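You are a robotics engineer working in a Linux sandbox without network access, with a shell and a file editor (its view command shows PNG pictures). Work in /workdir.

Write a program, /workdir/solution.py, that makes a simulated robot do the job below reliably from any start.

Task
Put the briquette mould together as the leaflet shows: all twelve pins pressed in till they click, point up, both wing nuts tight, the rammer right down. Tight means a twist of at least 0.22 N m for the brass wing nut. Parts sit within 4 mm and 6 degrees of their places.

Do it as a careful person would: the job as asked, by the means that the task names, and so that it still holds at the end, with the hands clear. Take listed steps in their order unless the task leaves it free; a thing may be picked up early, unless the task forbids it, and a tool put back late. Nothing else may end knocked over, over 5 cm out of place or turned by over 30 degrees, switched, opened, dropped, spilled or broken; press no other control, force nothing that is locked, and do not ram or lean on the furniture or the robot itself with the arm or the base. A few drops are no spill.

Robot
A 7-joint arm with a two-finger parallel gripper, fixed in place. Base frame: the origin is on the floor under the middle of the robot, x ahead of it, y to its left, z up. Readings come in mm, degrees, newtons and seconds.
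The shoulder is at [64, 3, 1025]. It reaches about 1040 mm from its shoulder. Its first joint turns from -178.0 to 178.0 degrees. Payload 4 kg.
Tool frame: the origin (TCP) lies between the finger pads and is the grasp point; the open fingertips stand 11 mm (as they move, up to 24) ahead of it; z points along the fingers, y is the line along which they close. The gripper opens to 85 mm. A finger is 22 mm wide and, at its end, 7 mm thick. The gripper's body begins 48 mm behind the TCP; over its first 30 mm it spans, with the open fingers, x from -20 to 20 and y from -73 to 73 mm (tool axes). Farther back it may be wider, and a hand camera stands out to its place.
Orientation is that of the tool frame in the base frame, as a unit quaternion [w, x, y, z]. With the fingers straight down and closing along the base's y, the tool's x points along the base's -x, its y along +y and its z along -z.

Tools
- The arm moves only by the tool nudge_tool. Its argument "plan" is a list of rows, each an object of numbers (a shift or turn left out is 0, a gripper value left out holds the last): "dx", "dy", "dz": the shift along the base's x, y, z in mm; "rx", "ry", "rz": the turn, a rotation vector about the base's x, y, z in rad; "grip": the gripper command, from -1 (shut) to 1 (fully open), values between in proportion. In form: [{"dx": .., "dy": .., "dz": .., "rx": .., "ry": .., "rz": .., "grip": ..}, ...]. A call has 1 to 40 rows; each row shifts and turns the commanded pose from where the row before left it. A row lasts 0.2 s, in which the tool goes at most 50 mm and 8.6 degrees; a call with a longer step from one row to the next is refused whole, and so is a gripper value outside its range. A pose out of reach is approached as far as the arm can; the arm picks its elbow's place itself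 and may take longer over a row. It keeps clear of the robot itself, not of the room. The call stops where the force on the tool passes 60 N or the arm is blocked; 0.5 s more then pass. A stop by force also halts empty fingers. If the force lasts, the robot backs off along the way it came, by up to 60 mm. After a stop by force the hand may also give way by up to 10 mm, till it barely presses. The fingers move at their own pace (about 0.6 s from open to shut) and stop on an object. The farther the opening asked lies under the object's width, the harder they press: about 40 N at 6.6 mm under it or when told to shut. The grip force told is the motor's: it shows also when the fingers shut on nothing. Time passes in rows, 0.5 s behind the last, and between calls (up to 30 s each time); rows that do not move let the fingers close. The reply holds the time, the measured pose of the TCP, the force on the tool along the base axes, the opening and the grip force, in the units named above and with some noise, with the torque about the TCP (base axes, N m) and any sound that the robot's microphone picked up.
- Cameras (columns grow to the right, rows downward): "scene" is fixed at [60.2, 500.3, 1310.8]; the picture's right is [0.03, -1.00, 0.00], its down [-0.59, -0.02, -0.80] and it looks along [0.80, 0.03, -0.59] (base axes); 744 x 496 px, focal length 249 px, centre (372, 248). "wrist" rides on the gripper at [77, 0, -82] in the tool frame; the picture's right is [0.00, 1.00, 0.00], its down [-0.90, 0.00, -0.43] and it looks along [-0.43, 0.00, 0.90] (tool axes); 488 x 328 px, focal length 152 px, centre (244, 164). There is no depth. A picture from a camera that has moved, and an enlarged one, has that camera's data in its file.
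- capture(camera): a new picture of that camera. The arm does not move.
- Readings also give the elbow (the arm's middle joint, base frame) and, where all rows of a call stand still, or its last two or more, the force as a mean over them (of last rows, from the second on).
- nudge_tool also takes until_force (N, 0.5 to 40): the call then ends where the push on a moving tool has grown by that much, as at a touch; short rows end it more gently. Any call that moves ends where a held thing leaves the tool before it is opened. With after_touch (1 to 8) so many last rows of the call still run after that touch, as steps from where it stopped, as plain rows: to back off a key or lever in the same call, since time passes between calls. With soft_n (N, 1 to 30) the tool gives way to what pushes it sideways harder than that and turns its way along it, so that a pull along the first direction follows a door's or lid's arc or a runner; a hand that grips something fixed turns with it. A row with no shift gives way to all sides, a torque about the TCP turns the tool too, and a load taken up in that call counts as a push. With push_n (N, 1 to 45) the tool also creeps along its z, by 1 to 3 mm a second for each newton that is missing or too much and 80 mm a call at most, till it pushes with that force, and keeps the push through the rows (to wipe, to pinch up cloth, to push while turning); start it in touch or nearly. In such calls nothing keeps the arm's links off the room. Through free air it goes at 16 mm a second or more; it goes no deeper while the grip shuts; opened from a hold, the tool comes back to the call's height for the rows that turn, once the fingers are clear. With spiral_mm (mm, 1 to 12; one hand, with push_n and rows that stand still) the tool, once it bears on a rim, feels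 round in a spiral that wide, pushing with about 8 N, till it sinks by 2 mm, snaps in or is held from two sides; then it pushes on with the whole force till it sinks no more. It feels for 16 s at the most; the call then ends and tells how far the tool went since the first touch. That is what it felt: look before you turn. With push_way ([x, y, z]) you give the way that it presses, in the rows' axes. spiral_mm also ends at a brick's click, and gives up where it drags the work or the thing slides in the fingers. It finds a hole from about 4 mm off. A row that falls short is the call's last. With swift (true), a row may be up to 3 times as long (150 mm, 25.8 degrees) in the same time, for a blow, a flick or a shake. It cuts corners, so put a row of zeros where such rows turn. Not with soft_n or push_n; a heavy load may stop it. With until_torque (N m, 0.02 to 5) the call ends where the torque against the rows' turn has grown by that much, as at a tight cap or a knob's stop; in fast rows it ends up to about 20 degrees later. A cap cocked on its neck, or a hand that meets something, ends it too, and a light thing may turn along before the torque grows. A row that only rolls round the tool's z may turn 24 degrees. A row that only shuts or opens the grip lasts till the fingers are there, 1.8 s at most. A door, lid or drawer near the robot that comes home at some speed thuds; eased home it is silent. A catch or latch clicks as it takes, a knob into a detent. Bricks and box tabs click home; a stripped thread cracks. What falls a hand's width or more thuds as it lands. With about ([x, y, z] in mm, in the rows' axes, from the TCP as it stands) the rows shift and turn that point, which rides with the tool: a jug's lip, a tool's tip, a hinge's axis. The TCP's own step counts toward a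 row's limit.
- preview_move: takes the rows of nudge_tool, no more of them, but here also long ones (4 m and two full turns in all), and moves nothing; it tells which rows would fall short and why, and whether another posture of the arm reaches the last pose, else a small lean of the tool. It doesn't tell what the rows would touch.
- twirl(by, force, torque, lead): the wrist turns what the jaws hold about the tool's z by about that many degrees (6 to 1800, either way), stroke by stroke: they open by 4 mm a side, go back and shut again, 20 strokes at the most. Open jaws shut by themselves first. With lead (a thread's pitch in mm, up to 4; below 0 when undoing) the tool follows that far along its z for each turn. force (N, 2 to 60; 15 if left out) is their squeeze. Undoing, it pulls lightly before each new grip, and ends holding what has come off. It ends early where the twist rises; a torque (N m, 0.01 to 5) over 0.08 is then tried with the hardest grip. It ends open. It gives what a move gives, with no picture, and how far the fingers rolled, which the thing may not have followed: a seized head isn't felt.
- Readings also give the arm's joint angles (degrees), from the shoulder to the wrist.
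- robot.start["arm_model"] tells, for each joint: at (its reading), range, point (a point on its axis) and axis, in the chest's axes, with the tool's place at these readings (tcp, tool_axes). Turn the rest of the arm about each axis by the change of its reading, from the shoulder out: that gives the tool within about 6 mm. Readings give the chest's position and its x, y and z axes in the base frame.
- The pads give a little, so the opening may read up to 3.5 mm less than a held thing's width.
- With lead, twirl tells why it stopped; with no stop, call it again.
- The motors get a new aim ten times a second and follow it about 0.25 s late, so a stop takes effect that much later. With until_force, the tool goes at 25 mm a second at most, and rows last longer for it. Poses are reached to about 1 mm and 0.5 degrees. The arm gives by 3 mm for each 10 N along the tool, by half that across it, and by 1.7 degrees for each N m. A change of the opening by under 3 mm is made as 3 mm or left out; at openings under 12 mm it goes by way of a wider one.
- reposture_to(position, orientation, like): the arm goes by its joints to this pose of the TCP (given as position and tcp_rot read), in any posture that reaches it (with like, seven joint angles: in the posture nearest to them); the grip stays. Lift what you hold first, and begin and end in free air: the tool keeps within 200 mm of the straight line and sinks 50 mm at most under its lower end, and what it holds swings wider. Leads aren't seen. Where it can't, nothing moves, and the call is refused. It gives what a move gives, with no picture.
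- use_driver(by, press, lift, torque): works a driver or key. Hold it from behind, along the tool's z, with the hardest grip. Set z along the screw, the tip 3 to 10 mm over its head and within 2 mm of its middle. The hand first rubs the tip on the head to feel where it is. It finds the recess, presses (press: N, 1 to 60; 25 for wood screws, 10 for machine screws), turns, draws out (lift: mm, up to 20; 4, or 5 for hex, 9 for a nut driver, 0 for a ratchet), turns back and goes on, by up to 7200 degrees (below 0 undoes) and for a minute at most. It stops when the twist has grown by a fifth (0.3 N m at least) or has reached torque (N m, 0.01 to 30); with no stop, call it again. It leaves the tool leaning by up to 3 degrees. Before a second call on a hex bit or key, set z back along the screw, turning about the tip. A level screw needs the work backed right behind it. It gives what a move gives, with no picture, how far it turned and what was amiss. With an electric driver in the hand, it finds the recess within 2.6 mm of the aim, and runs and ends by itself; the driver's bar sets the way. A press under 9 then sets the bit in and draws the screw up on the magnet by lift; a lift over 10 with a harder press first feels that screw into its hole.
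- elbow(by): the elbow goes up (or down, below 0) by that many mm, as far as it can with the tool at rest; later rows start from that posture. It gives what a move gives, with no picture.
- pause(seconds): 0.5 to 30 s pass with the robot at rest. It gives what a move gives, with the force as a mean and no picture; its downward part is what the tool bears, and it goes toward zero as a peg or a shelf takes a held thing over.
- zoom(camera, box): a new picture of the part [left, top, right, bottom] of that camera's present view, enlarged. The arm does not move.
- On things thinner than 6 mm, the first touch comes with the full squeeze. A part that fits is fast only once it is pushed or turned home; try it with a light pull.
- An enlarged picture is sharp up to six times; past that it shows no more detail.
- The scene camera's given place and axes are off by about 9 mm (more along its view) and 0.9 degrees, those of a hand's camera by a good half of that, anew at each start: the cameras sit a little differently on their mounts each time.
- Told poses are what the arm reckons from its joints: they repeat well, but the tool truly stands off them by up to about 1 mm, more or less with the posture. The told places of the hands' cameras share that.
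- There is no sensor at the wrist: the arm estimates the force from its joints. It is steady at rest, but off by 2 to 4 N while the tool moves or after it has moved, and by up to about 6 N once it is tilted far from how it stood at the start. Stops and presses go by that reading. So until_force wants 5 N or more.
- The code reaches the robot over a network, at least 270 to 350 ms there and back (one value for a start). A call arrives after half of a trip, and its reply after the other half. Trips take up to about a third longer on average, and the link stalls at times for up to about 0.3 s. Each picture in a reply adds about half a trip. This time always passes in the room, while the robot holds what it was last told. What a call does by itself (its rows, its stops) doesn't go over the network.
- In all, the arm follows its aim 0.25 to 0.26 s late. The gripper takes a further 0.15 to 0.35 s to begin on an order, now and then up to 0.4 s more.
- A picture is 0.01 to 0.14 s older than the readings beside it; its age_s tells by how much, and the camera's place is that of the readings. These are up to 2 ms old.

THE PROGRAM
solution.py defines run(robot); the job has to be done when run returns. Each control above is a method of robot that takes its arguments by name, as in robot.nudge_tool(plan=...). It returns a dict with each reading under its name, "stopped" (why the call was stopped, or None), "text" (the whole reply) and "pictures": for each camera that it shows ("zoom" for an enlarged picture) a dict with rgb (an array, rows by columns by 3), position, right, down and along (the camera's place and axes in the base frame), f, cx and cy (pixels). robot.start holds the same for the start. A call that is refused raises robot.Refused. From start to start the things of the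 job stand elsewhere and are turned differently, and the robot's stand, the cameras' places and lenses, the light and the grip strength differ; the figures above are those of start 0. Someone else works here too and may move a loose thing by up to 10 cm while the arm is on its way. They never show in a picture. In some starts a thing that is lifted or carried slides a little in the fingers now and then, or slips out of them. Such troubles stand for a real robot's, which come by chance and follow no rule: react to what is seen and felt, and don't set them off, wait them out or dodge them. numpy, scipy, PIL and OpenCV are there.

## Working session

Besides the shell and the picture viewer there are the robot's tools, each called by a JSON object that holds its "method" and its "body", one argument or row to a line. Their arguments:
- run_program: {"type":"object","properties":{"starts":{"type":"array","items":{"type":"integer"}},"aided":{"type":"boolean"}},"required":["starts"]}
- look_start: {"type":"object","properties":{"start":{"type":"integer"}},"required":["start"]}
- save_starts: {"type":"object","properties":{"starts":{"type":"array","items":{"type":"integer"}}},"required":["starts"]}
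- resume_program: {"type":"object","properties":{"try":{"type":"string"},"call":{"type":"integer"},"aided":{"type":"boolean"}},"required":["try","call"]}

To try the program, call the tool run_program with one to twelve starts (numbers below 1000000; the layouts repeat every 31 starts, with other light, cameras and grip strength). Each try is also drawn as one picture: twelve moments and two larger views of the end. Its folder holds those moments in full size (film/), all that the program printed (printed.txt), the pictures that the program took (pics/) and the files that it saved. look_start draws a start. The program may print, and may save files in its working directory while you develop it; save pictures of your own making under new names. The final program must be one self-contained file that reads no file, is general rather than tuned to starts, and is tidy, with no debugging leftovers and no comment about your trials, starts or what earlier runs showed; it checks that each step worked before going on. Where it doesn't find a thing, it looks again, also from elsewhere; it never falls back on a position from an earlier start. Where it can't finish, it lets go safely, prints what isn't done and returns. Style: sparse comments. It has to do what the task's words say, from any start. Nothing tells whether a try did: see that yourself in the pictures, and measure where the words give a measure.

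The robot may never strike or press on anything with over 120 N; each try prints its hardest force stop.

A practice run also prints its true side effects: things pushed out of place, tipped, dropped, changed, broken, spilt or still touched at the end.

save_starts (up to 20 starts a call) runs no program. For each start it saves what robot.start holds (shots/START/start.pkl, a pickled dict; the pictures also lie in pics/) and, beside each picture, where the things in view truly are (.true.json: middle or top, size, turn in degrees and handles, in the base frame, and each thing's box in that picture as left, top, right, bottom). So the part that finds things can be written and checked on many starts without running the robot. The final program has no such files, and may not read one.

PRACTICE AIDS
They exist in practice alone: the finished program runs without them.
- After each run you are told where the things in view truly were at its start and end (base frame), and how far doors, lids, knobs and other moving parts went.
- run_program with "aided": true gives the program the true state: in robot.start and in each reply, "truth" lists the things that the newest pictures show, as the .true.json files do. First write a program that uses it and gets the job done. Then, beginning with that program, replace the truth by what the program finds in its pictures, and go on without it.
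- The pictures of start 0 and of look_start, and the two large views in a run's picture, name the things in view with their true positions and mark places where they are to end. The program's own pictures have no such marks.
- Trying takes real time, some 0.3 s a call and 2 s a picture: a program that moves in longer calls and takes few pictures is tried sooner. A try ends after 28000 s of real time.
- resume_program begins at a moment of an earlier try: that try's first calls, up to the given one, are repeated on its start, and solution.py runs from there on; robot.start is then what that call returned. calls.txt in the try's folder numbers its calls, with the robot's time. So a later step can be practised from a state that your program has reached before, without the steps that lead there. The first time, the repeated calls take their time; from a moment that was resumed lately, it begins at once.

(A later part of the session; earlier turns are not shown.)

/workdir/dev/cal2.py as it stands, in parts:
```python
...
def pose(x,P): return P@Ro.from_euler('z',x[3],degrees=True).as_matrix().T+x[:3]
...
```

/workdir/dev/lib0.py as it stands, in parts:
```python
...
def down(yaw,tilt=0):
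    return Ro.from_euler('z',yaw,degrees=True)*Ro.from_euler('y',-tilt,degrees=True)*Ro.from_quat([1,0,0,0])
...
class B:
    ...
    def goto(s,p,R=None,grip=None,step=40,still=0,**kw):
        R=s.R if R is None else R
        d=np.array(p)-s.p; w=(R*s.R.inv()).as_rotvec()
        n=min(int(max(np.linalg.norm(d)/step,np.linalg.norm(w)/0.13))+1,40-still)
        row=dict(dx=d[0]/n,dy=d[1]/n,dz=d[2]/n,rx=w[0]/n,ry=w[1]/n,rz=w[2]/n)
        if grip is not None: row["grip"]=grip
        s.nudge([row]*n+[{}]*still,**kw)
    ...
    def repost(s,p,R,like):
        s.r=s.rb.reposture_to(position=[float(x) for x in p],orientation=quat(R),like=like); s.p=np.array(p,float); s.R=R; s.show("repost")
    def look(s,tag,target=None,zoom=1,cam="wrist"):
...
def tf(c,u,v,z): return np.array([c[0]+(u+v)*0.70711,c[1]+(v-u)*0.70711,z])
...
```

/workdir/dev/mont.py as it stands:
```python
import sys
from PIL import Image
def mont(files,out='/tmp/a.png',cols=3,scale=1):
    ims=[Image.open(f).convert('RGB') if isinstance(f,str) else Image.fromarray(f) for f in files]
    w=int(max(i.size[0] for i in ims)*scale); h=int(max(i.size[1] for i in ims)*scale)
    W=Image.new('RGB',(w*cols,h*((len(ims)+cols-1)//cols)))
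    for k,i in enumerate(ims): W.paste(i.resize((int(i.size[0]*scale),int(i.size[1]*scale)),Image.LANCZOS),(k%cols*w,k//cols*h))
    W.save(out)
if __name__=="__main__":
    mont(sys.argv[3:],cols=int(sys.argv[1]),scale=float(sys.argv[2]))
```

View /tmp/a.png

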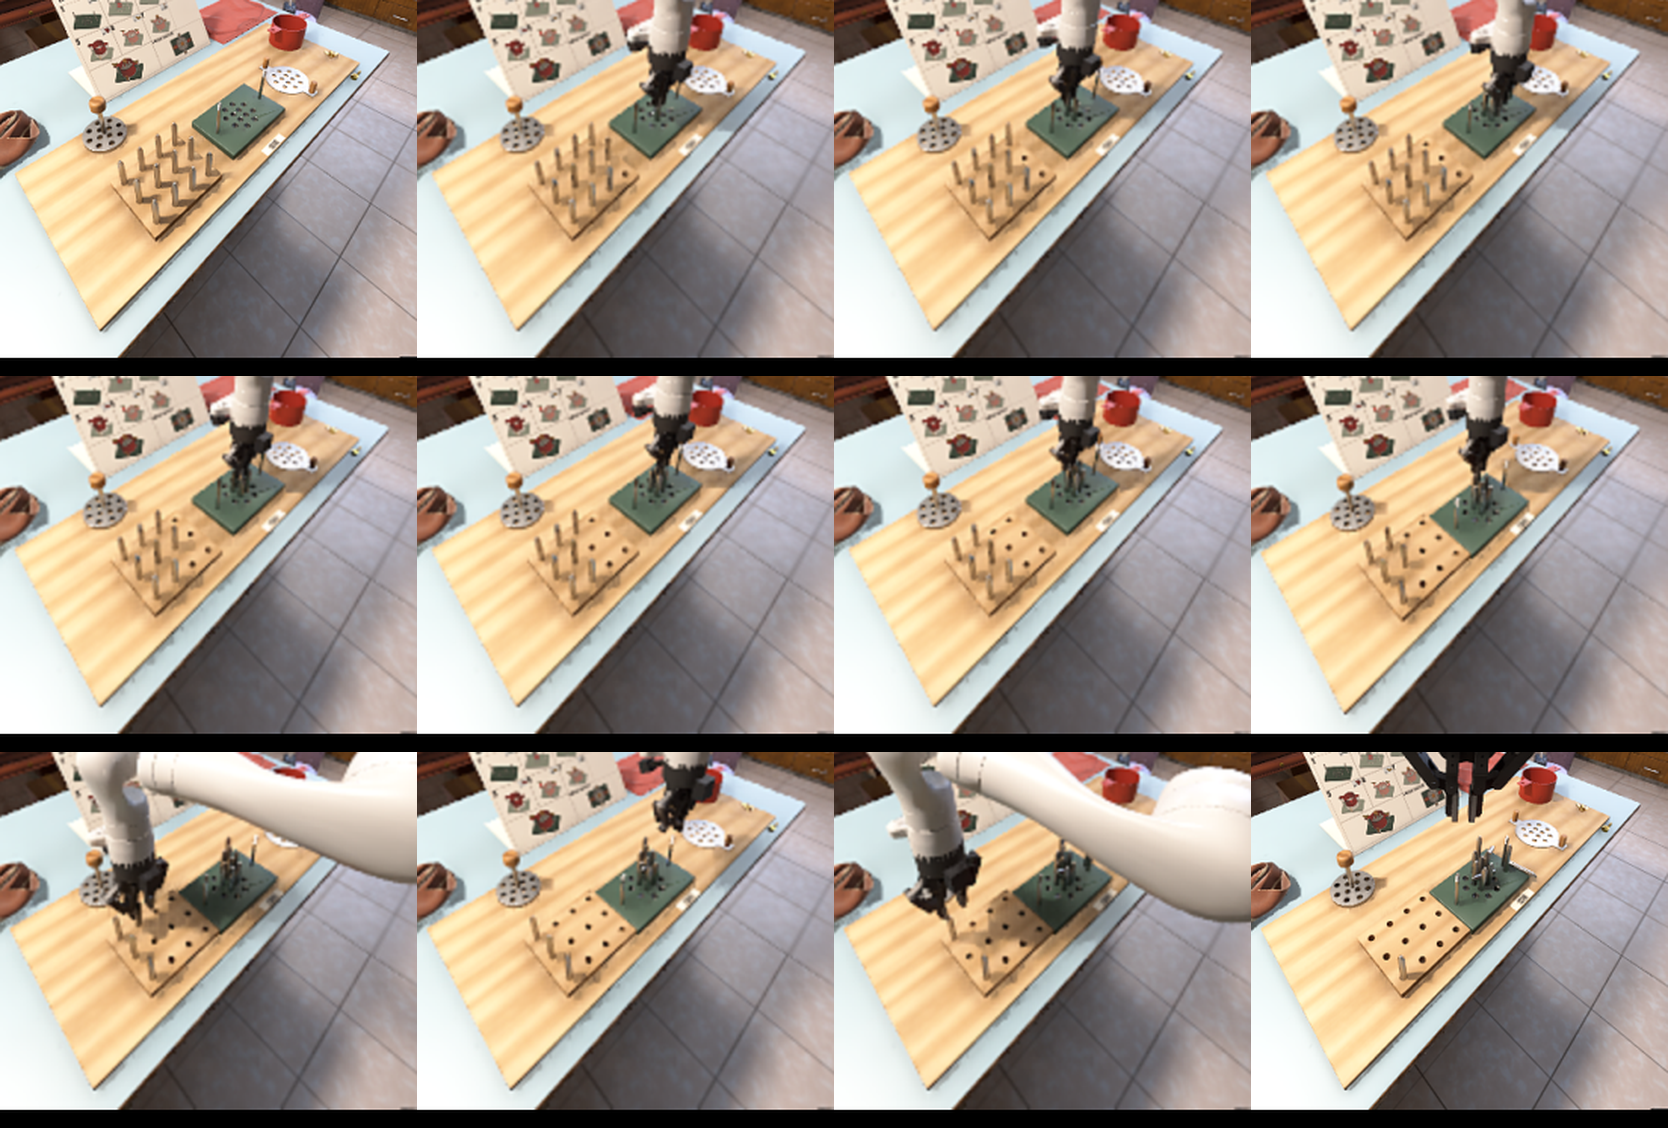

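```bash
cd /workdir
cat dev/lib0.py - > solution.py <<'EOF'
def aim(b,target,dist,yaw,tilt=0,lean=10):
    R=down(yaw,tilt); d=R.apply([-np.sin(np.radians(lean)),0,np.cos(np.radians(lean))])
    return np.array(target)-d*dist-R.apply([77,0,-81.5]),R
def reach(p,R):
    return np.linalg.norm(p-309.7*R.apply([0,0,1])-[60,0,1025])
def view(b,tag,target,dist,zoom,lean=10,dyaw=0,t0=0):
    az=np.degrees(np.arctan2(target[1],target[0]-60))
    for t in range(t0,70,5):
        p,R=aim(b,target,dist,az+dyaw,t,lean)
        if reach(p,R)<715: break
    b.goto(p,R); b.look(tag,target,zoom)
def run(robot):
    b=B(robot)
    T={t["name"].split()[-1]:np.array(t["centre"]) for t in robot.start["truth"]}
    rack=np.mean([t["centre"] for t in robot.start["truth"] if "pin" in t["name"]],0)
    base=tf(rack,233.7,4.8,767)
    az=np.degrees(np.arctan2(base[1],base[0]-60))
    b.repost(*aim(b,base,300,45),[az,20,0,80,0,80,45-az])
    b.look("over")
    for yaw in (-25,115,45):
        b.goto(*aim(b,base,235,yaw,lean=15)); b.look("base",base,3)
    b.goto(*aim(b,tf(rack,0,0,832),200,45,lean=10)); b.look("rack",tf(rack,0,0,832),2)
    b.goto(b.p+[0,0,20])
    view(b,"rammer",T["rammer"]-[0,0,48],290,3,t0=10,lean=0)
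    b.goto(base+[0,0,200],down(45))
    view(b,"right",tf(base,330,0,747),340,1.3)
    view(b,"lifter",T["lifter"]-[0,0,16],250,2)
    view(b,"barrel",T["barrel"]+[0,0,38],230,2)
    view(b,"nut",T["nut"],190,6,lean=0)
    view(b,"nut2",T["nut"],190,6,lean=25,dyaw=50)
EOF
```

```text
(no output)
```

{"method": "run_program", "body": {
  "starts": [1,4,8,15,16,19],
  "aided": true
}}

```text
start 1: the program ran to its end; ended at 40 s after 24 calls; force stops 0; side effects: none; picture: runs/008_start1/film.png
truly, at the start (base frame, mm): briquette lifter middle [654.0, 166.0, 767.0], turned -45.0 degrees; mould barrel middle [890.0, 89.0, 784.0], turned -36.0 degrees; coal rammer middle [498.0, 612.0, 805.0], turned -151.0 degrees; core pin middle [251.0, 492.0, 789.0], turned -45.0 degrees; core pin middle [282.0, 460.0, 789.0], turned -45.0 degrees; core pin middle [313.0, 429.0, 789.0], turned -45.0 degrees; core pin middle [344.0, 398.0, 789.0], turned -45.0 degrees; core pin middle [286.0, 527.0, 789.0], turned -45.0 degrees; core pin middle [317.0, 496.0, 789.0], turned -45.0 degrees; core pin middle [348.0, 465.0, 789.0], turned -45.0 degrees; core pin middle [380.0, 434.0, 789.0], turned -45.0 degrees; core pin middle [322.0, 562.0, 789.0], turned -45.0 degrees; core pin middle [353.0, 531.0, 789.0], turned -45.0 degrees; core pin middle [384.0, 500.0, 789.0], turned -45.0 degrees; core pin middle [415.0, 469.0, 789.0], turned -45.0 degrees; brass wing nut middle [674.0, -3.0, 755.0], turned 19.0 degrees
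truly, at the end (base frame, mm): briquette lifter middle [654.0, 166.0, 767.0], turned -45.0 degrees; mould barrel middle [890.0, 89.0, 784.0], turned -36.0 degrees; coal rammer middle [498.0, 612.0, 805.0], turned -151.0 degrees; core pin middle [251.0, 492.0, 789.0], turned -45.0 degrees; core pin middle [282.0, 460.0, 789.0], turned -45.0 degrees; core pin middle [313.0, 429.0, 789.0], turned -45.0 degrees; core pin middle [344.0, 398.0, 789.0], turned -45.0 degrees; core pin middle [286.0, 527.0, 789.0], turned -45.0 degrees; core pin middle [317.0, 496.0, 789.0], turned -45.0 degrees; core pin middle [348.0, 465.0, 789.0], turned -45.0 degrees; core pin middle [380.0, 434.0, 789.0], turned -45.0 degrees; core pin middle [322.0, 562.0, 789.0], turned -45.0 degrees; core pin middle [353.0, 531.0, 789.0], turned -45.0 degrees; core pin middle [384.0, 500.0, 789.0], turned -45.0 degrees; core pin middle [415.0, 469.0, 789.0], turned -45.0 degrees; brass wing nut middle [674.0, -3.0, 755.0], turned 19.0 degrees
repost 7.2 [483.9, 301.0, 981.2] e [-0.1  0.2  0.3] [0.2 0.2 0.2] F [-1.8, -1.4, 0.8] M [-0.08, -0.28, 0.14] w 85.2 0.0  
n 10.5 [487.5, 324.9, 913.2] e [ 0.6 -0.3  0.7] [ 0.1  0.1 -0.2] F [-0.9, -0.3, -1.1] M [0.21, -0.18, 0.14] w 85.2 0.1  
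n 15.6 [508.0, 303.5, 913.1] e [-0.4 -0.2  0.6] [0.  0.  0.1] F [-0.4, -0.5, -1.1] M [-0.07, 0.17, -0.13] w 85.2 0.0  
n 18.9 [489.9, 306.8, 913.6] e [-0.2 -0.2  1.1] [ 0.2  0.1 -0.2] F [1.5, -0.8, 0.5] M [0.05, 0.22, -0.11] w 85.2 0.1  
n 21.4 [302.0, 450.9, 947.8] e [-1.   0.5  0.3] [ 0.  -0.1 -0.1] F [-0.5, -1.0, -0.8] M [0.2, -0.08, 0.13] w 85.2 0.1  
n 22.9 [302.2, 449.6, 967.8] e [-0.8 -0.8  0.3] [0.2 0.1 0. ] F [-2.6, -0.6, -0.3] M [-0.04, -0.52, -0.05] w 85.2 0.0  
n 24.5 [431.7, 521.0, 949.3] e [-1.1  0.1  0.3] [-0.1  0.4  0.3] F [-0.8, 0.0, 1.5] M [-0.04, 0.02, -0.09] w 85.2 0.0  
n 27.1 [501.4, 317.6, 968.0] e [-0.2 -0.8  1. ] [ 0.1 -0.1  0. ] F [-1.0, -0.2, 0.6] M [0.04, -0.08, -0.15] w 85.2 0.0  
n 29.6 [695.3, 79.0, 998.1] e [ 0.  -1.   0.3] [0.  0.3 0.3] F [-1.9, -1.8, 1.3] M [0.03, -0.12, 0.03] w 85.2 0.1  
n 31.8 [621.3, 156.8, 916.8] e [-0.4 -0.2  1.1] [ 0.1 -0.2  0.3] F [-0.7, -2.8, 0.2] M [0.24, -0.19, -0.22] w 85.2 0.1  
n 34.5 [805.6, 79.5, 946.5] e [-0.5 -0.5  0.9] [-0.2  0.   0. ] F [-2.1, -0.1, 1.6] M [-0.08, -0.39, -0.05] w 85.2 0.0  
n 37.0 [596.4, -3.4, 864.6] e [-0.6 -0.8  1.1] [ 0.1 -0.3  0.4] F [0.3, -2.5, -0.1] M [0.29, 0.22, 0.05] w 85.2 0.1  
n 39.7 [675.9, -1.4, 846.7] e [-0.2 -0.9  1. ] [0.2 0.1 0.2] F [-2.2, -1.4, 0.2] M [0.1, -0.28, 0.03] w 85.2 0.0

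start 4: the program ran to its end; ended at 44 s after 24 calls; force stops 0; side effects: none; picture: runs/008_start4/film.png
truly, at the start (base frame, mm): briquette lifter middle [548.0, 272.0, 767.0], turned -45.0 degrees; mould barrel middle [807.0, 235.0, 784.0], turned -60.0 degrees; coal rammer middle [333.0, 678.0, 805.0], turned -63.0 degrees; core pin middle [145.0, 598.0, 789.0], turned -45.0 degrees; core pin middle [176.0, 566.0, 789.0], turned -45.0 degrees; core pin middle [207.0, 535.0, 789.0], turned -45.0 degrees; core pin middle [238.0, 504.0, 789.0], turned -45.0 degrees; core pin middle [180.0, 633.0, 789.0], turned -45.0 degrees; core pin middle [211.0, 602.0, 789.0], turned -45.0 degrees; core pin middle [242.0, 571.0, 789.0], turned -45.0 degrees; core pin middle [273.0, 540.0, 789.0], turned -45.0 degrees; core pin middle [215.0, 668.0, 789.0], turned -45.0 degrees; core pin middle [247.0, 637.0, 789.0], turned -45.0 degrees; core pin middle [278.0, 606.0, 789.0], turned -45.0 degrees; core pin middle [309.0, 575.0, 789.0], turned -45.0 degrees; brass wing nut middle [566.0, 68.0, 743.0], turned 102.0 degrees
truly, at the end (base frame, mm): briquette lifter middle [548.0, 272.0, 767.0], turned -45.0 degrees; mould barrel middle [807.0, 235.0, 784.0], turned -60.0 degrees; coal rammer middle [333.0, 678.0, 805.0], turned -63.0 degrees; core pin middle [145.0, 598.0, 789.0], turned -45.0 degrees; core pin middle [176.0, 566.0, 789.0], turned -45.0 degrees; core pin middle [207.0, 535.0, 789.0], turned -45.0 degrees; core pin middle [238.0, 504.0, 789.0], turned -45.0 degrees; core pin middle [180.0, 633.0, 789.0], turned -45.0 degrees; core pin middle [211.0, 602.0, 789.0], turned -45.0 degrees; core pin middle [242.0, 571.0, 789.0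], turned -45.0 degrees; core pin middle [273.0, 540.0, 789.0], turned -45.0 degrees; core pin middle [215.0, 668.0, 789.0], turned -45.0 degrees; core pin middle [247.0, 637.0, 789.0], turned -45.0 degrees; core pin middle [278.0, 606.0, 789.0], turned -45.0 degrees; core pin middle [309.0, 575.0, 789.0], turned -45.0 degrees; brass wing nut middle [566.0, 68.0, 743.0], turned 102.0 degrees
repost 6.8 [377.7, 406.6, 981.1] e [-0.1 -0.2  0.2] [0.1 0.  0.2] F [-0.4, -0.6, -1.7] M [0.06, -0.1, 0.03] w 85.0 0.0  
n 10.3 [380.6, 430.8, 912.7] e [-0.1 -0.4  0.2] [-0.1  0.1  0.2] F [2.9, 1.2, -1.7] M [-0.16, 0.28, 0.09] w 85.0 0.1  
n 15.4 [401.6, 409.7, 913.2] e [-0.6 -0.   0.7] [ 0.1 -0.1  0.1] F [1.9, 0.9, 0.7] M [-0.17, 0.24, 0.03] w 85.0 0.1  
n 18.9 [383.3, 412.5, 913.0] e [-0.7 -0.5  0.5] [ 0.1 -0.1 -0.2] F [0.6, 0.6, -0.5] M [0.01, 0.01, -0.07] w 85.0 0.1  
n 21.4 [196.7, 556.7, 947.4] e [-0.2  0.3 -0.1] [ 0.1 -0.2 -0.1] F [-0.2, 0.5, -1.5] M [-0.04, -0.15, -0.09] w 85.0 0.0  
n 23.0 [196.3, 555.6, 968.1] e [-0.6 -0.8  0.6] [ 0.3 -0.  -0.1] F [0.6, -0.7, 0.2] M [0.08, 0.13, 0.03] w 85.0 0.1  
n 24.6 [290.5, 574.0, 949.4] e [-0.7 -0.1  0.4] [-0.3 -0.   0.2] F [-0.5, -0.5, -0.3] M [0.05, -0.1, 0.1] w 85.0 0.1  
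n 27.7 [394.7, 424.6, 967.3] e [-0.7  0.2  0.3] [-0.1 -0.1 -0.1] F [-1.8, -0.3, -0.2] M [0.07, -0.24, -0.03] w 85.0 0.0  
n 30.5 [610.7, 184.9, 1000.0] e [-1.  -0.4 -0.3] [ 0.1  0.2 -0. ] F [1.5, -1.6, -0.1] M [0.12, 0.16, 0.08] w 85.0 0.2  
n 33.4 [518.2, 254.5, 915.9] e [-0.5 -1.1  0.2] [ 0.1  0.  -0.2] F [-1.1, 0.4, 0.9] M [-0.08, -0.06, 0.11] w 85.0 0.0  
n 36.8 [747.3, 217.0, 959.0] e [-0.9  0.5  0.6] [-0.  -0.1  0.1] F [1.0, -0.6, 0.2] M [0.0, 0.05, 0.01] w 85.0 0.1  
n 40.0 [488.7, 58.3, 852.6] e [-1.   0.6  1.1] [ 0.  -0.3 -0.1] F [-0.2, 0.9, -1.7] M [-0.1, 0.01, 0.06] w 85.0 0.1  
n 43.6 [567.8, 71.4, 834.6] e [0.  0.6 0.9] [-0.1  0.2 -0.2] F [1.1, 0.1, -2.6] M [-0.03, 0.22, 0.01] w 85.0 0.0

start 8: the program ran to its end; ended at 41 s after 24 calls; force stops 0; side effects: none; picture: runs/008_start8/film.png
truly, at the start (base frame, mm): briquette lifter middle [738.0, 184.0, 767.0], turned 34.0 degrees; mould barrel middle [1020.0, 150.0, 784.0], turned -38.0 degrees; coal rammer middle [601.0, 626.0, 805.0], turned -96.0 degrees; core pin middle [357.0, 527.0, 789.0], turned -45.0 degrees; core pin middle [388.0, 496.0, 789.0], turned -45.0 degrees; core pin middle [419.0, 465.0, 789.0], turned -45.0 degrees; core pin middle [450.0, 434.0, 789.0], turned -45.0 degrees; core pin middle [392.0, 562.0, 789.0], turned -45.0 degrees; core pin middle [423.0, 531.0, 789.0], turned -45.0 degrees; core pin middle [454.0, 500.0, 789.0], turned -45.0 degrees; core pin middle [486.0, 469.0, 789.0], turned -45.0 degrees; core pin middle [428.0, 598.0, 789.0], turned -45.0 degrees; core pin middle [459.0, 567.0, 789.0], turned -45.0 degrees; core pin middle [490.0, 535.0, 789.0], turned -45.0 degrees; core pin middle [521.0, 504.0, 789.0], turned -45.0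 degrees; brass wing nut middle [811.0, -12.0, 745.0], turned 112.0 degrees
truly, at the end (base frame, mm): briquette lifter middle [738.0, 184.0, 767.0], turned 34.0 degrees; mould barrel middle [1020.0, 150.0, 784.0], turned -38.0 degrees; coal rammer middle [601.0, 626.0, 805.0], turned -96.0 degrees; core pin middle [357.0, 527.0, 789.0], turned -45.0 degrees; core pin middle [388.0, 496.0, 789.0], turned -45.0 degrees; core pin middle [419.0, 465.0, 789.0], turned -45.0 degrees; core pin middle [450.0, 434.0, 789.0], turned -45.0 degrees; core pin middle [392.0, 562.0, 789.0], turned -45.0 degrees; core pin middle [423.0, 531.0, 789.0], turned -45.0 degrees; core pin middle [454.0, 500.0, 789.0], turned -45.0 degrees; core pin middle [486.0, 469.0, 789.0], turned -45.0 degrees; core pin middle [428.0, 598.0, 789.0], turned -45.0 degrees; core pin middle [459.0, 567.0, 789.0], turned -45.0 degrees; core pin middle [490.0, 535.0, 789.0], turned -45.0 degrees; core pin middle [521.0, 504.0, 789.0], turned -45.0 degrees; brass wing nut middle [811.0, -12.0, 745.0], turned 112.0 degrees
repost 6.7 [589.8, 336.4, 980.3] e [-0.2  0.2 -0.6] [0.1 0.  0.2] F [-0.2, 0.3, -0.6] M [-0.12, -0.04, 0.2] w 85.1 0.2  
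n 10.2 [592.6, 359.8, 912.9] e [-0.3 -0.8  0.4] [-0.1 -0.1  0. ] F [-0.2, -0.1, 2.6] M [-0.06, 0.06, 0.03] w 85.1 0.2  
n 15.3 [613.9, 339.5, 913.1] e [-0.5  0.4  0.6] [-0.  -0.3 -0.1] F [-0.1, 1.3, -0.3] M [-0.11, 0.05, 0.04] w 85.1 0.1  
n 18.7 [595.6, 342.6, 912.7] e [-0.5  0.2  0.2] [-0.   0.1  0. ] F [-0.3, 0.7, -0.6] M [-0.12, -0.04, 0.04] w 85.1 0.1  
n 21.3 [409.2, 485.6, 948.3] e [ 0.2 -0.2  0.8] [-0.2 -0.2  0. ] F [0.7, -0.2, -0.4] M [0.03, 0.08, 0.17] w 85.1 0.0  
n 23.0 [409.0, 485.5, 967.9] e [-0.  -0.3  0.4] [-0.   0.1  0.2] F [-0.5, -0.5, -0.3] M [0.08, -0.07, 0.07] w 85.1 0.1  
n 24.6 [528.0, 540.9, 949.4] e [ 0.3 -0.3  0.4] [-0.2  0.1  0.2] F [-2.4, -1.1, -1.2] M [0.18, -0.38, 0.0] w 85.1 0.0  
n 27.2 [607.2, 354.6, 967.6] e [-0.4  0.8  0.6] [0.2 0.2 0. ] F [-0.3, 1.8, -0.6] M [-0.19, 0.1, 0.09] w 85.1 0.0  
n 29.7 [759.1, 108.5, 987.6] e [0.1 0.7 0.5] [-0.2  0.1  0.2] F [-0.6, 0.8, 0.9] M [-0.16, -0.03, 0.05] w 85.1 0.1  
n 31.8 [705.3, 176.3, 915.6] e [-0.3  1.1 -0.1] [-0.1  0.1 -0. ] F [-0.6, 0.7, 0.8] M [-0.16, 0.01, 0.11] w 85.1 0.0  
n 34.6 [907.3, 132.9, 919.8] e [-0.5  0.4  0.3] [-0.1  0.1  0.1] F [-1.9, 0.2, 0.3] M [0.01, -0.17, 0.07] w 85.1 0.0  
n 37.2 [733.1, -10.1, 854.1] e [-0.9  0.7  0.6] [ 0.2 -0.5  0.1] F [-1.1, 1.0, 1.2] M [-0.23, -0.12, 0.03] w 85.1 0.0  
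n 40.3 [797.2, -26.7, 833.2] e [-0.5  0.6 -0.3] [-0.1 -0.2  0.1] F [-1.8, 0.8, -0.5] M [-0.1, -0.22, -0.04] w 85.1 0.1

start 15: the program ran to its end; ended at 44 s after 24 calls; force stops 0; side effects: none; picture: runs/008_start15/film.png
truly, at the start (base frame, mm): briquette lifter middle [666.0, 344.0, 767.0], turned 118.0 degrees; mould barrel middle [843.0, 239.0, 784.0], turned 75.0 degrees; coal rammer middle [412.0, 677.0, 805.0], turned -134.0 degrees; core pin middle [215.0, 598.0, 789.0], turned -45.0 degrees; core pin middle [247.0, 566.0, 789.0], turned -45.0 degrees; core pin middle [278.0, 535.0, 789.0], turned -45.0 degrees; core pin middle [309.0, 504.0, 789.0], turned -45.0 degrees; core pin middle [251.0, 633.0, 789.0], turned -45.0 degrees; core pin middle [282.0, 602.0, 789.0], turned -45.0 degrees; core pin middle [313.0, 571.0, 789.0], turned -45.0 degrees; core pin middle [344.0, 540.0, 789.0], turned -45.0 degrees; core pin middle [286.0, 668.0, 789.0], turned -45.0 degrees; core pin middle [317.0, 637.0, 789.0], turned -45.0 degrees; core pin middle [348.0, 606.0, 789.0], turned -45.0 degrees; core pin middle [379.0, 575.0, 789.0], turned -45.0 degrees; brass wing nut middle [665.0, 54.0, 744.0], turned 59.0 degrees
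truly, at the end (base frame, mm): briquette lifter middle [666.0, 344.0, 767.0], turned 118.0 degrees; mould barrel middle [843.0, 239.0, 784.0], turned 75.0 degrees; coal rammer middle [412.0, 677.0, 805.0], turned -134.0 degrees; core pin middle [215.0, 598.0, 789.0], turned -45.0 degrees; core pin middle [247.0, 566.0, 789.0], turned -45.0 degrees; core pin middle [278.0, 535.0, 789.0], turned -45.0 degrees; core pin middle [309.0, 504.0, 789.0], turned -45.0 degrees; core pin middle [251.0, 633.0, 789.0], turned -45.0 degrees; core pin middle [282.0, 602.0, 789.0], turned -45.0 degrees; core pin middle [313.0, 571.0, 789.0], turned -45.0 degrees; core pin middle [344.0, 540.0, 789.0], turned -45.0 degrees; core pin middle [286.0, 668.0, 789.0], turned -45.0 degrees; core pin middle [317.0, 637.0, 789.0], turned -45.0 degrees; core pin middle [348.0, 606.0, 789.0], turned -45.0 degrees; core pin middle [379.0, 575.0, 789.0], turned -45.0 degrees; brass wing nut middle [665.0, 54.0, 744.0], turned 59.0 degrees
repost 7.8 [448.1, 406.6, 980.5] e [-0.4 -0.2 -0.4] [ 0.  -0.1 -0.1] F [-0.5, -1.3, 0.2] M [0.22, -0.13, 0.0] w 85.3 0.1  
n 11.5 [451.4, 431.1, 913.3] e [-0.  -0.1  0.8] [0.  0.2 0. ] F [0.8, -0.9, 0.3] M [0.21, 0.07, 0.16] w 85.3 0.0  
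n 16.7 [472.7, 409.3, 912.8] e [-0.2 -0.4  0.3] [ 0.  -0.2  0.1] F [-0.6, 1.5, 0.1] M [-0.39, -0.17, -0.09] w 85.3 0.0  
n 20.2 [454.3, 413.1, 913.3] e [-0.3  0.1  0.8] [ 0.3 -0.   0. ] F [1.2, -0.2, -0.4] M [0.06, 0.0, -0.17] w 85.3 0.0  
n 22.8 [266.5, 556.1, 947.8] e [-1.  -0.3  0.3] [ 0.  -0.1  0. ] F [0.7, 0.0, 0.3] M [-0.03, -0.01, 0.13] w 85.3 0.0  
n 24.5 [267.3, 556.4, 967.6] e [-0.2  0.   0.1] [ 0.3 -0.   0. ] F [0.0, 0.3, -1.6] M [-0.09, -0.06, -0.12] w 85.3 0.1  
n 26.1 [359.7, 577.7, 948.6] e [-0.6  0.1 -0.4] [-0.2  0.   0.4] F [-0.5, -0.6, -0.7] M [0.11, -0.13, 0.03] w 85.3 0.1  
n 28.5 [464.6, 424.6, 967.1] e [-1.5  0.2  0.1] [0.4 0.3 0. ] F [-0.4, -0.2, 0.0] M [-0.26, -0.02, 0.18] w 85.3 0.0  
n 31.1 [681.4, 185.5, 1001.0] e [-0.8 -0.4  0.7] [0.1 0.1 0.2] F [-0.9, 0.7, -0.1] M [-0.05, -0.1, 0.02] w 85.3 0.0  
n 34.4 [636.3, 326.4, 916.0] e [-0.5 -1.   0.3] [ 0.2  0.1 -0.3] F [-0.6, 1.0, 1.2] M [-0.19, -0.18, 0.21] w 85.3 0.1  
n 36.9 [771.8, 217.6, 952.6] e [-1.1  0.   0.1] [ 0.2  0.3 -0. ] F [-1.0, 0.4, -0.8] M [0.06, -0.24, 0.12] w 85.3 0.2  
n 39.7 [586.8, 47.1, 853.6] e [-1.5 -0.1  1.1] [ 0.2 -0.2 -0.2] F [1.7, 0.7, -0.1] M [-0.06, 0.21, 0.1] w 85.3 0.1  
n 43.3 [665.4, 57.8, 836.0] e [-1.5  1.1  1.3] [ 0.   0.2 -0.1] F [-0.7, -0.3, 0.3] M [0.06, -0.25, 0.06] w 85.3 0.1

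start 16: the program ran to its end; ended at 41 s after 24 calls; force stops 0; side effects: none; picture: runs/008_start16/film.png
truly, at the start (base frame, mm): briquette lifter middle [583.0, 308.0, 767.0], turned -45.0 degrees; mould barrel middle [778.0, 319.0, 784.0], turned -45.0 degrees; coal rammer middle [372.0, 774.0, 805.0], turned -165.0 degrees; core pin middle [180.0, 633.0, 789.0], turned -45.0 degrees; core pin middle [211.0, 602.0, 789.0], turned -45.0 degrees; core pin middle [242.0, 571.0, 789.0], turned -45.0 degrees; core pin middle [273.0, 540.0, 789.0], turned -45.0 degrees; core pin middle [215.0, 668.0, 789.0], turned -45.0 degrees; core pin middle [247.0, 637.0, 789.0], turned -45.0 degrees; core pin middle [278.0, 606.0, 789.0], turned -45.0 degrees; core pin middle [309.0, 575.0, 789.0], turned -45.0 degrees; core pin middle [251.0, 704.0, 789.0], turned -45.0 degrees; core pin middle [282.0, 673.0, 789.0], turned -45.0 degrees; core pin middle [313.0, 641.0, 789.0], turned -45.0 degrees; core pin middle [344.0, 610.0, 789.0], turned -45.0 degrees; brass wing nut middle [575.0, 133.0, 743.0], turned 96.0 degrees
truly, at the end (base frame, mm): briquette lifter middle [583.0, 308.0, 767.0], turned -45.0 degrees; mould barrel middle [778.0, 319.0, 784.0], turned -45.0 degrees; coal rammer middle [372.0, 774.0, 805.0], turned -165.0 degrees; core pin middle [180.0, 633.0, 789.0], turned -45.0 degrees; core pin middle [211.0, 602.0, 789.0], turned -45.0 degrees; core pin middle [242.0, 571.0, 789.0], turned -45.0 degrees; core pin middle [273.0, 540.0, 789.0], turned -45.0 degrees; core pin middle [215.0, 668.0, 789.0], turned -45.0 degrees; core pin middle [247.0, 637.0, 789.0], turned -45.0 degrees; core pin middle [278.0, 606.0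, 789.0], turned -45.0 degrees; core pin middle [309.0, 575.0, 789.0], turned -45.0 degrees; core pin middle [251.0, 704.0, 789.0], turned -45.0 degrees; core pin middle [282.0, 673.0, 789.0], turned -45.0 degrees; core pin middle [313.0, 641.0, 789.0], turned -45.0 degrees; core pin middle [344.0, 610.0, 789.0], turned -45.0 degrees; brass wing nut middle [575.0, 133.0, 743.0], turned 96.0 degrees
repost 5.0 [413.1, 442.5, 980.5] e [-0.   0.3 -0.4] [-0.2 -0.2  0. ] F [-2.2, 0.7, 0.3] M [-0.13, -0.04, -0.23] w 85.1 0.0  
n 8.4 [415.6, 466.2, 912.4] e [-0.5 -0.4 -0.1] [-0.1 -0.1  0. ] F [-0.6, 0.8, 0.9] M [-0.09, 0.15, -0.12] w 85.1 0.0  
n 13.5 [437.3, 445.6, 912.8] e [-0.3  0.5  0.3] [ 0.  -0.2  0.1] F [-1.1, -1.7, -1.2] M [0.26, -0.02, 0.0] w 85.1 0.0  
n 16.9 [418.6, 448.3, 913.5] e [-0.7 -0.1  1. ] [0.2 0.2 0. ] F [-2.6, -0.9, -0.3] M [0.12, -0.16, -0.19] w 85.1 0.1  
n 19.4 [231.2, 591.5, 947.3] e [-1.  -0.3 -0.2] [-0.2 -0.2  0. ] F [-1.8, 0.1, -1.3] M [-0.07, -0.01, 0.04] w 85.1 0.1  
n 21.0 [231.8, 591.3, 967.9] e [-0.4 -0.5  0.4] [0. 0. 0.] F [0.2, -0.1, -1.5] M [-0.05, 0.27, -0.09] w 85.1 0.0  
n 22.6 [329.7, 670.0, 948.4] e [-0.4 -0.1 -0.6] [0.  0.  0.3] F [-1.4, -0.3, -2.0] M [0.03, 0.01, -0.05] w 85.1 0.1  
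n 25.3 [430.6, 459.9, 967.8] e [-0.1  0.1  0.8] [-0.   0.1 -0.1] F [-0.1, -0.3, -0.2] M [-0.01, 0.17, 0.04] w 85.1 0.0  
n 27.9 [646.8, 220.9, 1000.3] e [-0.5  0.7 -0. ] [0.2 0.2 0.2] F [-0.1, 0.3, -1.5] M [-0.03, 0.3, -0.05] w 85.1 0.1  
n 30.8 [554.9, 290.7, 916.0] e [ 0.8 -0.3  0.3] [-0.   0.  -0.1] F [-1.7, 0.5, -2.1] M [-0.17, -0.06, 0.06] w 85.1 0.1  
n 34.0 [721.4, 295.1, 958.5] e [-0.2  1.1  0.1] [0.  0.3 0.3] F [-0.3, -0.3, -1.8] M [0.06, 0.04, 0.02] w 85.1 0.0  
n 37.7 [501.7, 114.9, 851.7] e [1.3 1.2 0.2] [-0.1 -0.2  0.1] F [-2.4, 1.0, 1.2] M [-0.27, -0.3, -0.06] w 85.1 0.1  
n 40.6 [577.2, 137.3, 832.8] e [ 0.8  1.3 -0.9] [-0.   0.3 -0.1] F [-0.5, -0.1, 0.1] M [-0.08, 0.16, -0.18] w 85.1 0.0

start 19: the program ran to its end; ended at 41 s after 24 calls; force stops 0; side effects: none; picture: runs/008_start19/film.png
truly, at the start (base frame, mm): briquette lifter middle [760.0, 202.0, 767.0], turned -45.0 degrees; mould barrel middle [955.0, 213.0, 784.0], turned -45.0 degrees; coal rammer middle [592.0, 732.0, 801.0], turned 44.0 degrees; core pin middle [357.0, 527.0, 789.0], turned -45.0 degrees; core pin middle [388.0, 496.0, 789.0], turned -45.0 degrees; core pin middle [419.0, 465.0, 789.0], turned -45.0 degrees; core pin middle [450.0, 434.0, 789.0], turned -45.0 degrees; core pin middle [392.0, 562.0, 789.0], turned -45.0 degrees; core pin middle [423.0, 531.0, 789.0], turned -45.0 degrees; core pin middle [454.0, 500.0, 789.0], turned -45.0 degrees; core pin middle [486.0, 469.0, 789.0], turned -45.0 degrees; core pin middle [428.0, 598.0, 789.0], turned -45.0 degrees; core pin middle [459.0, 567.0, 789.0], turned -45.0 degrees; core pin middle [490.0, 535.0, 789.0], turned -45.0 degrees; core pin middle [521.0, 504.0, 789.0], turned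 -45.0 degrees; brass wing nut middle [763.0, 20.0, 743.0], turned -109.0 degrees
truly, at the end (base frame, mm): briquette lifter middle [760.0, 202.0, 767.0], turned -45.0 degrees; mould barrel middle [955.0, 213.0, 784.0], turned -45.0 degrees; coal rammer middle [592.0, 732.0, 801.0], turned 44.0 degrees; core pin middle [357.0, 527.0, 789.0], turned -45.0 degrees; core pin middle [388.0, 496.0, 789.0], turned -45.0 degrees; core pin middle [419.0, 465.0, 789.0], turned -45.0 degrees; core pin middle [450.0, 434.0, 789.0], turned -45.0 degrees; core pin middle [392.0, 562.0, 789.0], turned -45.0 degrees; core pin middle [423.0, 531.0, 789.0], turned -45.0 degrees; core pin middle [454.0, 500.0, 789.0], turned -45.0 degrees; core pin middle [486.0, 469.0, 789.0], turned -45.0 degrees; core pin middle [428.0, 598.0, 789.0], turned -45.0 degrees; core pin middle [459.0, 567.0, 789.0], turned -45.0 degrees; core pin middle [490.0, 535.0, 789.0], turned -45.0 degrees; core pin middle [521.0, 504.0, 789.0], turned -45.0 degrees; brass wing nut middle [763.0, 20.0, 743.0], turned -109.0 degrees
repost 6.3 [589.8, 336.0, 981.4] e [-0.2 -0.2  0.5] [0. 0. 0.] F [-0.4, 1.7, 0.8] M [-0.33, 0.0, -0.12] w 85.0 0.0  
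n 9.6 [592.8, 359.9, 912.2] e [-0.1 -0.7 -0.3] [ 0.2  0.3 -0.1] F [0.1, 1.1, 0.7] M [-0.21, -0.07, 0.01] w 85.0 0.0  
n 14.7 [613.7, 339.2, 912.8] e [-0.7  0.1  0.3] [ 0.1 -0.3  0.2] F [-0.6, -0.2, -0.4] M [-0.05, -0.07, -0.13] w 85.0 0.1  
n 18.1 [595.6, 342.5, 913.1] e [-0.5  0.1  0.6] [-0.   0.1  0. ] F [-0.2, 1.0, 0.7] M [-0.11, -0.03, 0.0] w 85.0 0.0  
n 21.4 [409.8, 484.1, 947.7] e [ 0.8 -1.7  0.2] [-0.1  0.1  0.2] F [0.0, 1.3, -0.6] M [-0.16, -0.03, -0.11] w 85.0 0.2  
n 23.6 [408.6, 486.1, 967.6] e [-0.4  0.3  0.1] [-0.   0.1  0.2] F [-0.1, -0.3, -0.9] M [0.09, 0.01, -0.11] w 85.0 0.0  
n 25.4 [507.7, 615.7, 922.5] e [ 0.2 -0.1 -0.1] [-0.2  0.2 -0. ] F [0.0, -1.8, 0.5] M [0.24, -0.05, -0.08] w 85.0 0.1  
n 28.4 [607.0, 354.5, 967.7] e [-0.6  0.7  0.7] [ 0.1 -0.1  0.2] F [-1.3, 1.8, -1.0] M [-0.18, -0.11, 0.1] w 85.0 0.1  
n 30.8 [758.7, 108.7, 987.5] e [-0.3  0.9  0.4] [0.2 0.3 0.1] F [-0.9, 0.3, -1.9] M [-0.05, -0.24, -0.09] w 85.0 0.1  
n 32.9 [713.6, 189.3, 912.4] e [-0.5  0.6  0.3] [-0.2  0.1  0.1] F [-1.1, -0.7, 2.1] M [0.06, -0.25, -0.07] w 85.0 0.0  
n 35.0 [852.5, 189.2, 929.5] e [-0.7  0.4  0.5] [-0.1  0.5  0.3] F [-3.5, -1.0, -1.7] M [0.08, -0.58, -0.03] w 85.0 0.2  
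n 37.9 [684.7, 18.5, 851.5] e [-1.3  0.7  0. ] [ 0.1 -0.1 -0. ] F [1.3, 0.5, 0.2] M [-0.06, 0.18, -0.16] w 85.0 0.0  
n 40.6 [759.5, 17.0, 832.3] e [-0.6  0.6 -1.3] [-0.2  0.4 -0. ] F [-1.3, 1.5, -0.1] M [-0.24, -0.18, -0.01] w 85.0 0.1
```

```bash
cd /workdir; ls runs; grep -h "reach\|stop" runs/0{08,09,10,11,12,13}*/printed.txt | cut -c1-300
```

```text
002_start0
003_start0
004_start0
005_start0
006_start0
007_start0
008_start1
008_start15
008_start16
008_start19
008_start4
008_start8grep: runs/009*/printed.txt: No such file or directory
grep: runs/010*/printed.txt: No such file or directory
grep: runs/011*/printed.txt: No such file or directory
grep: runs/012*/printed.txt: No such file or directory
grep: runs/013*/printed.txt: No such file or directory
```

```bash
cd /workdir; python3 - <<'EOF'
import sys,pickle; sys.path.insert(0,'dev')
from mont import mont
ims=[]
for s in (1,4,8,15,16,19):
    L=pickle.load(open(f'runs/008_start{s}/log.pkl','rb')); T={l['tag']:l['pic']['rgb'] for l in L}
    ims+=[T[k] for k in('rack','rammer','right','nut','nut2')]
mont(ims,cols=5,scale=0.8)
EOF
```

```text
(no output)
```

View /tmp/a.png

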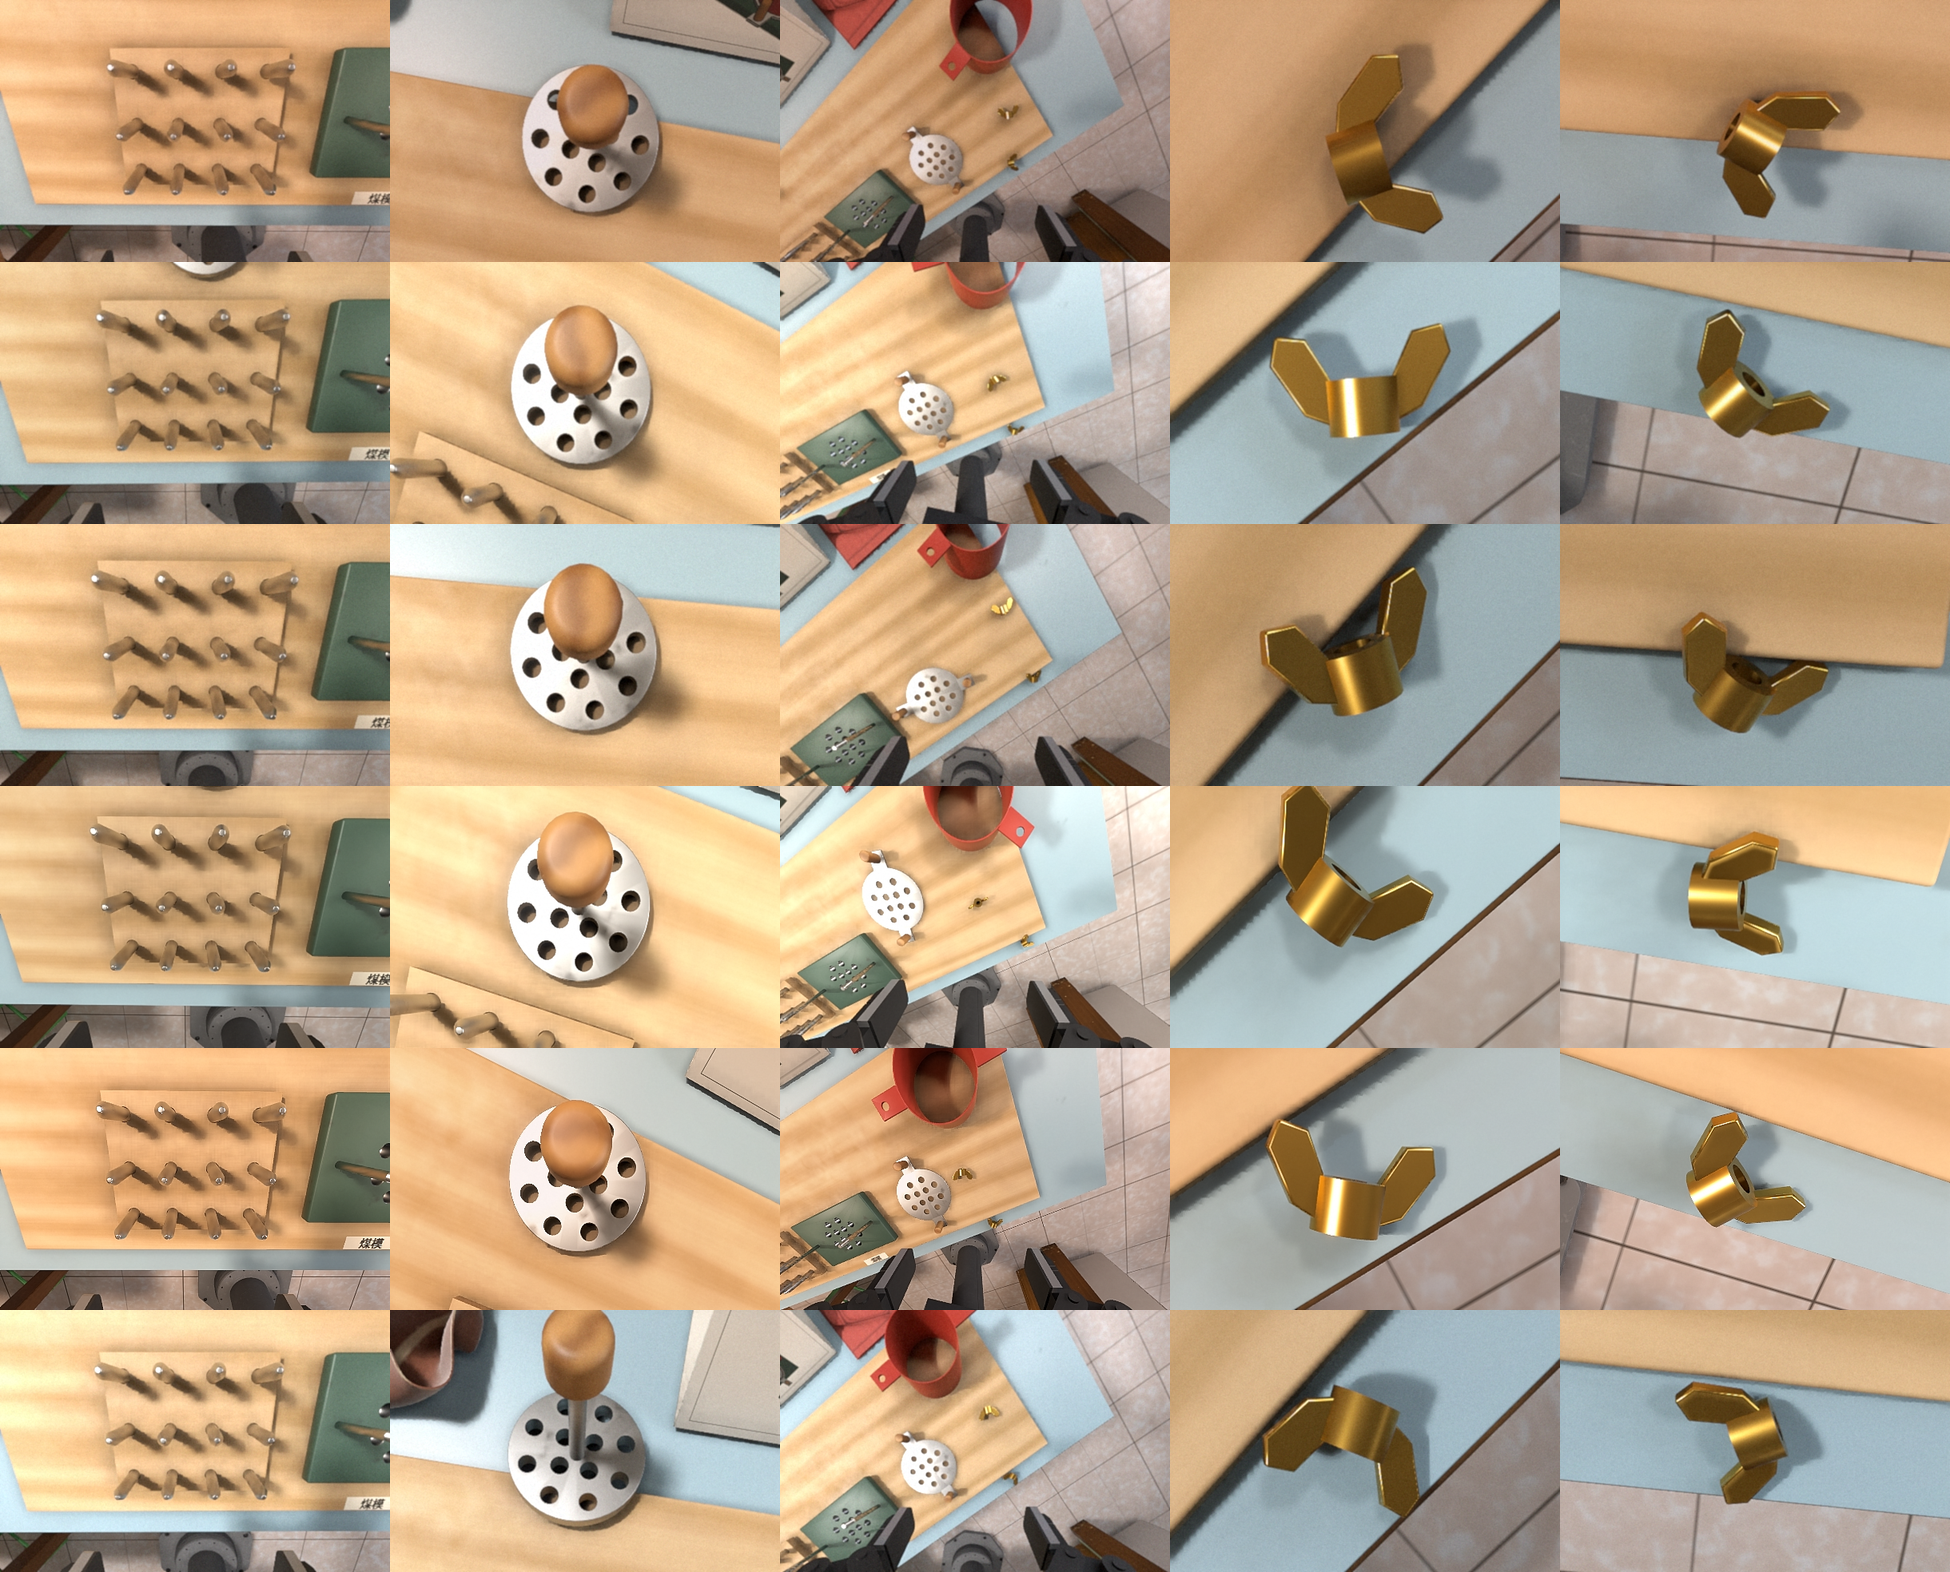

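```bash
cd /workdir; cat > dev/m.py <<'EOF'
import pickle,numpy as np,glob
from scipy.spatial.transform import Rotation as Ro
np.set_printoptions(precision=3,suppress=True,linewidth=200)
rows=[];rhs=[];Ms=[]
for k,f in enumerate(['runs/004_start0']+sorted(glob.glob('runs/008*'))):
    L=pickle.load(open(f+'/log.pkl','rb'))
    for l in L:
        p=l['pic'];q=l['r']['tcp_rot'];R=Ro.from_quat([q[1],q[2],q[3],q[0]]).as_matrix();A=np.array([p['right'],p['down'],p['along']]).T
        Ms.append(R.T@A); a=np.zeros((3,24)); a[:,:3]=R; a[:,3+3*k:6+3*k]=np.eye(3); rows.append(a); rhs.append(p['position']-l['r']['position'])
x=np.linalg.lstsq(np.vstack(rows),np.concatenate(rhs),rcond=None)[0]; print(x.reshape(-1,3)); print((np.vstack(rows)@x-np.concatenate(rhs)).reshape(-1,3).std(0)); print(np.mean(Ms,0).round(4).tolist())
for s in (0,1,4,8,15,16,19):
    st=pickle.load(open(f'shots/{s}/start.pkl','rb'));p=st['pictures']['wrist'];A=np.array([p['right'],p['down'],p['along']]).T
    R=A@np.mean(Ms,0).T; print(s,p['position']-st['position']-R@x[:3])
EOF
python3 dev/m.py
```

```text
[[ 76.949  -0.078 -82.435]
 [ -1.071   0.825  -0.867]
 [ -0.425  -1.175  -1.007]
 [ -0.798  -0.7    -0.805]
 [  0.998   0.3    -0.829]
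 [ -0.946  -0.559  -0.798]
 [ -1.      0.41   -0.983]
 [  0.029  -1.211  -1.138]]
[0.298 0.32  0.389]
[[0.0002, -0.9028, -0.43], [1.0, 0.0, 0.0003], [-0.0003, -0.43, 0.9028]]
0 [-1.358  0.598 -1.34 ]
1 [-0.474 -1.164 -0.96 ]
4 [-1.355  0.118 -0.951]
8 [ 0.224 -1.072 -0.658]
15 [-1.037 -0.542 -1.034]
16 [ 0.833  0.722 -0.946]
19 [-0.884 -0.646 -0.772]
```

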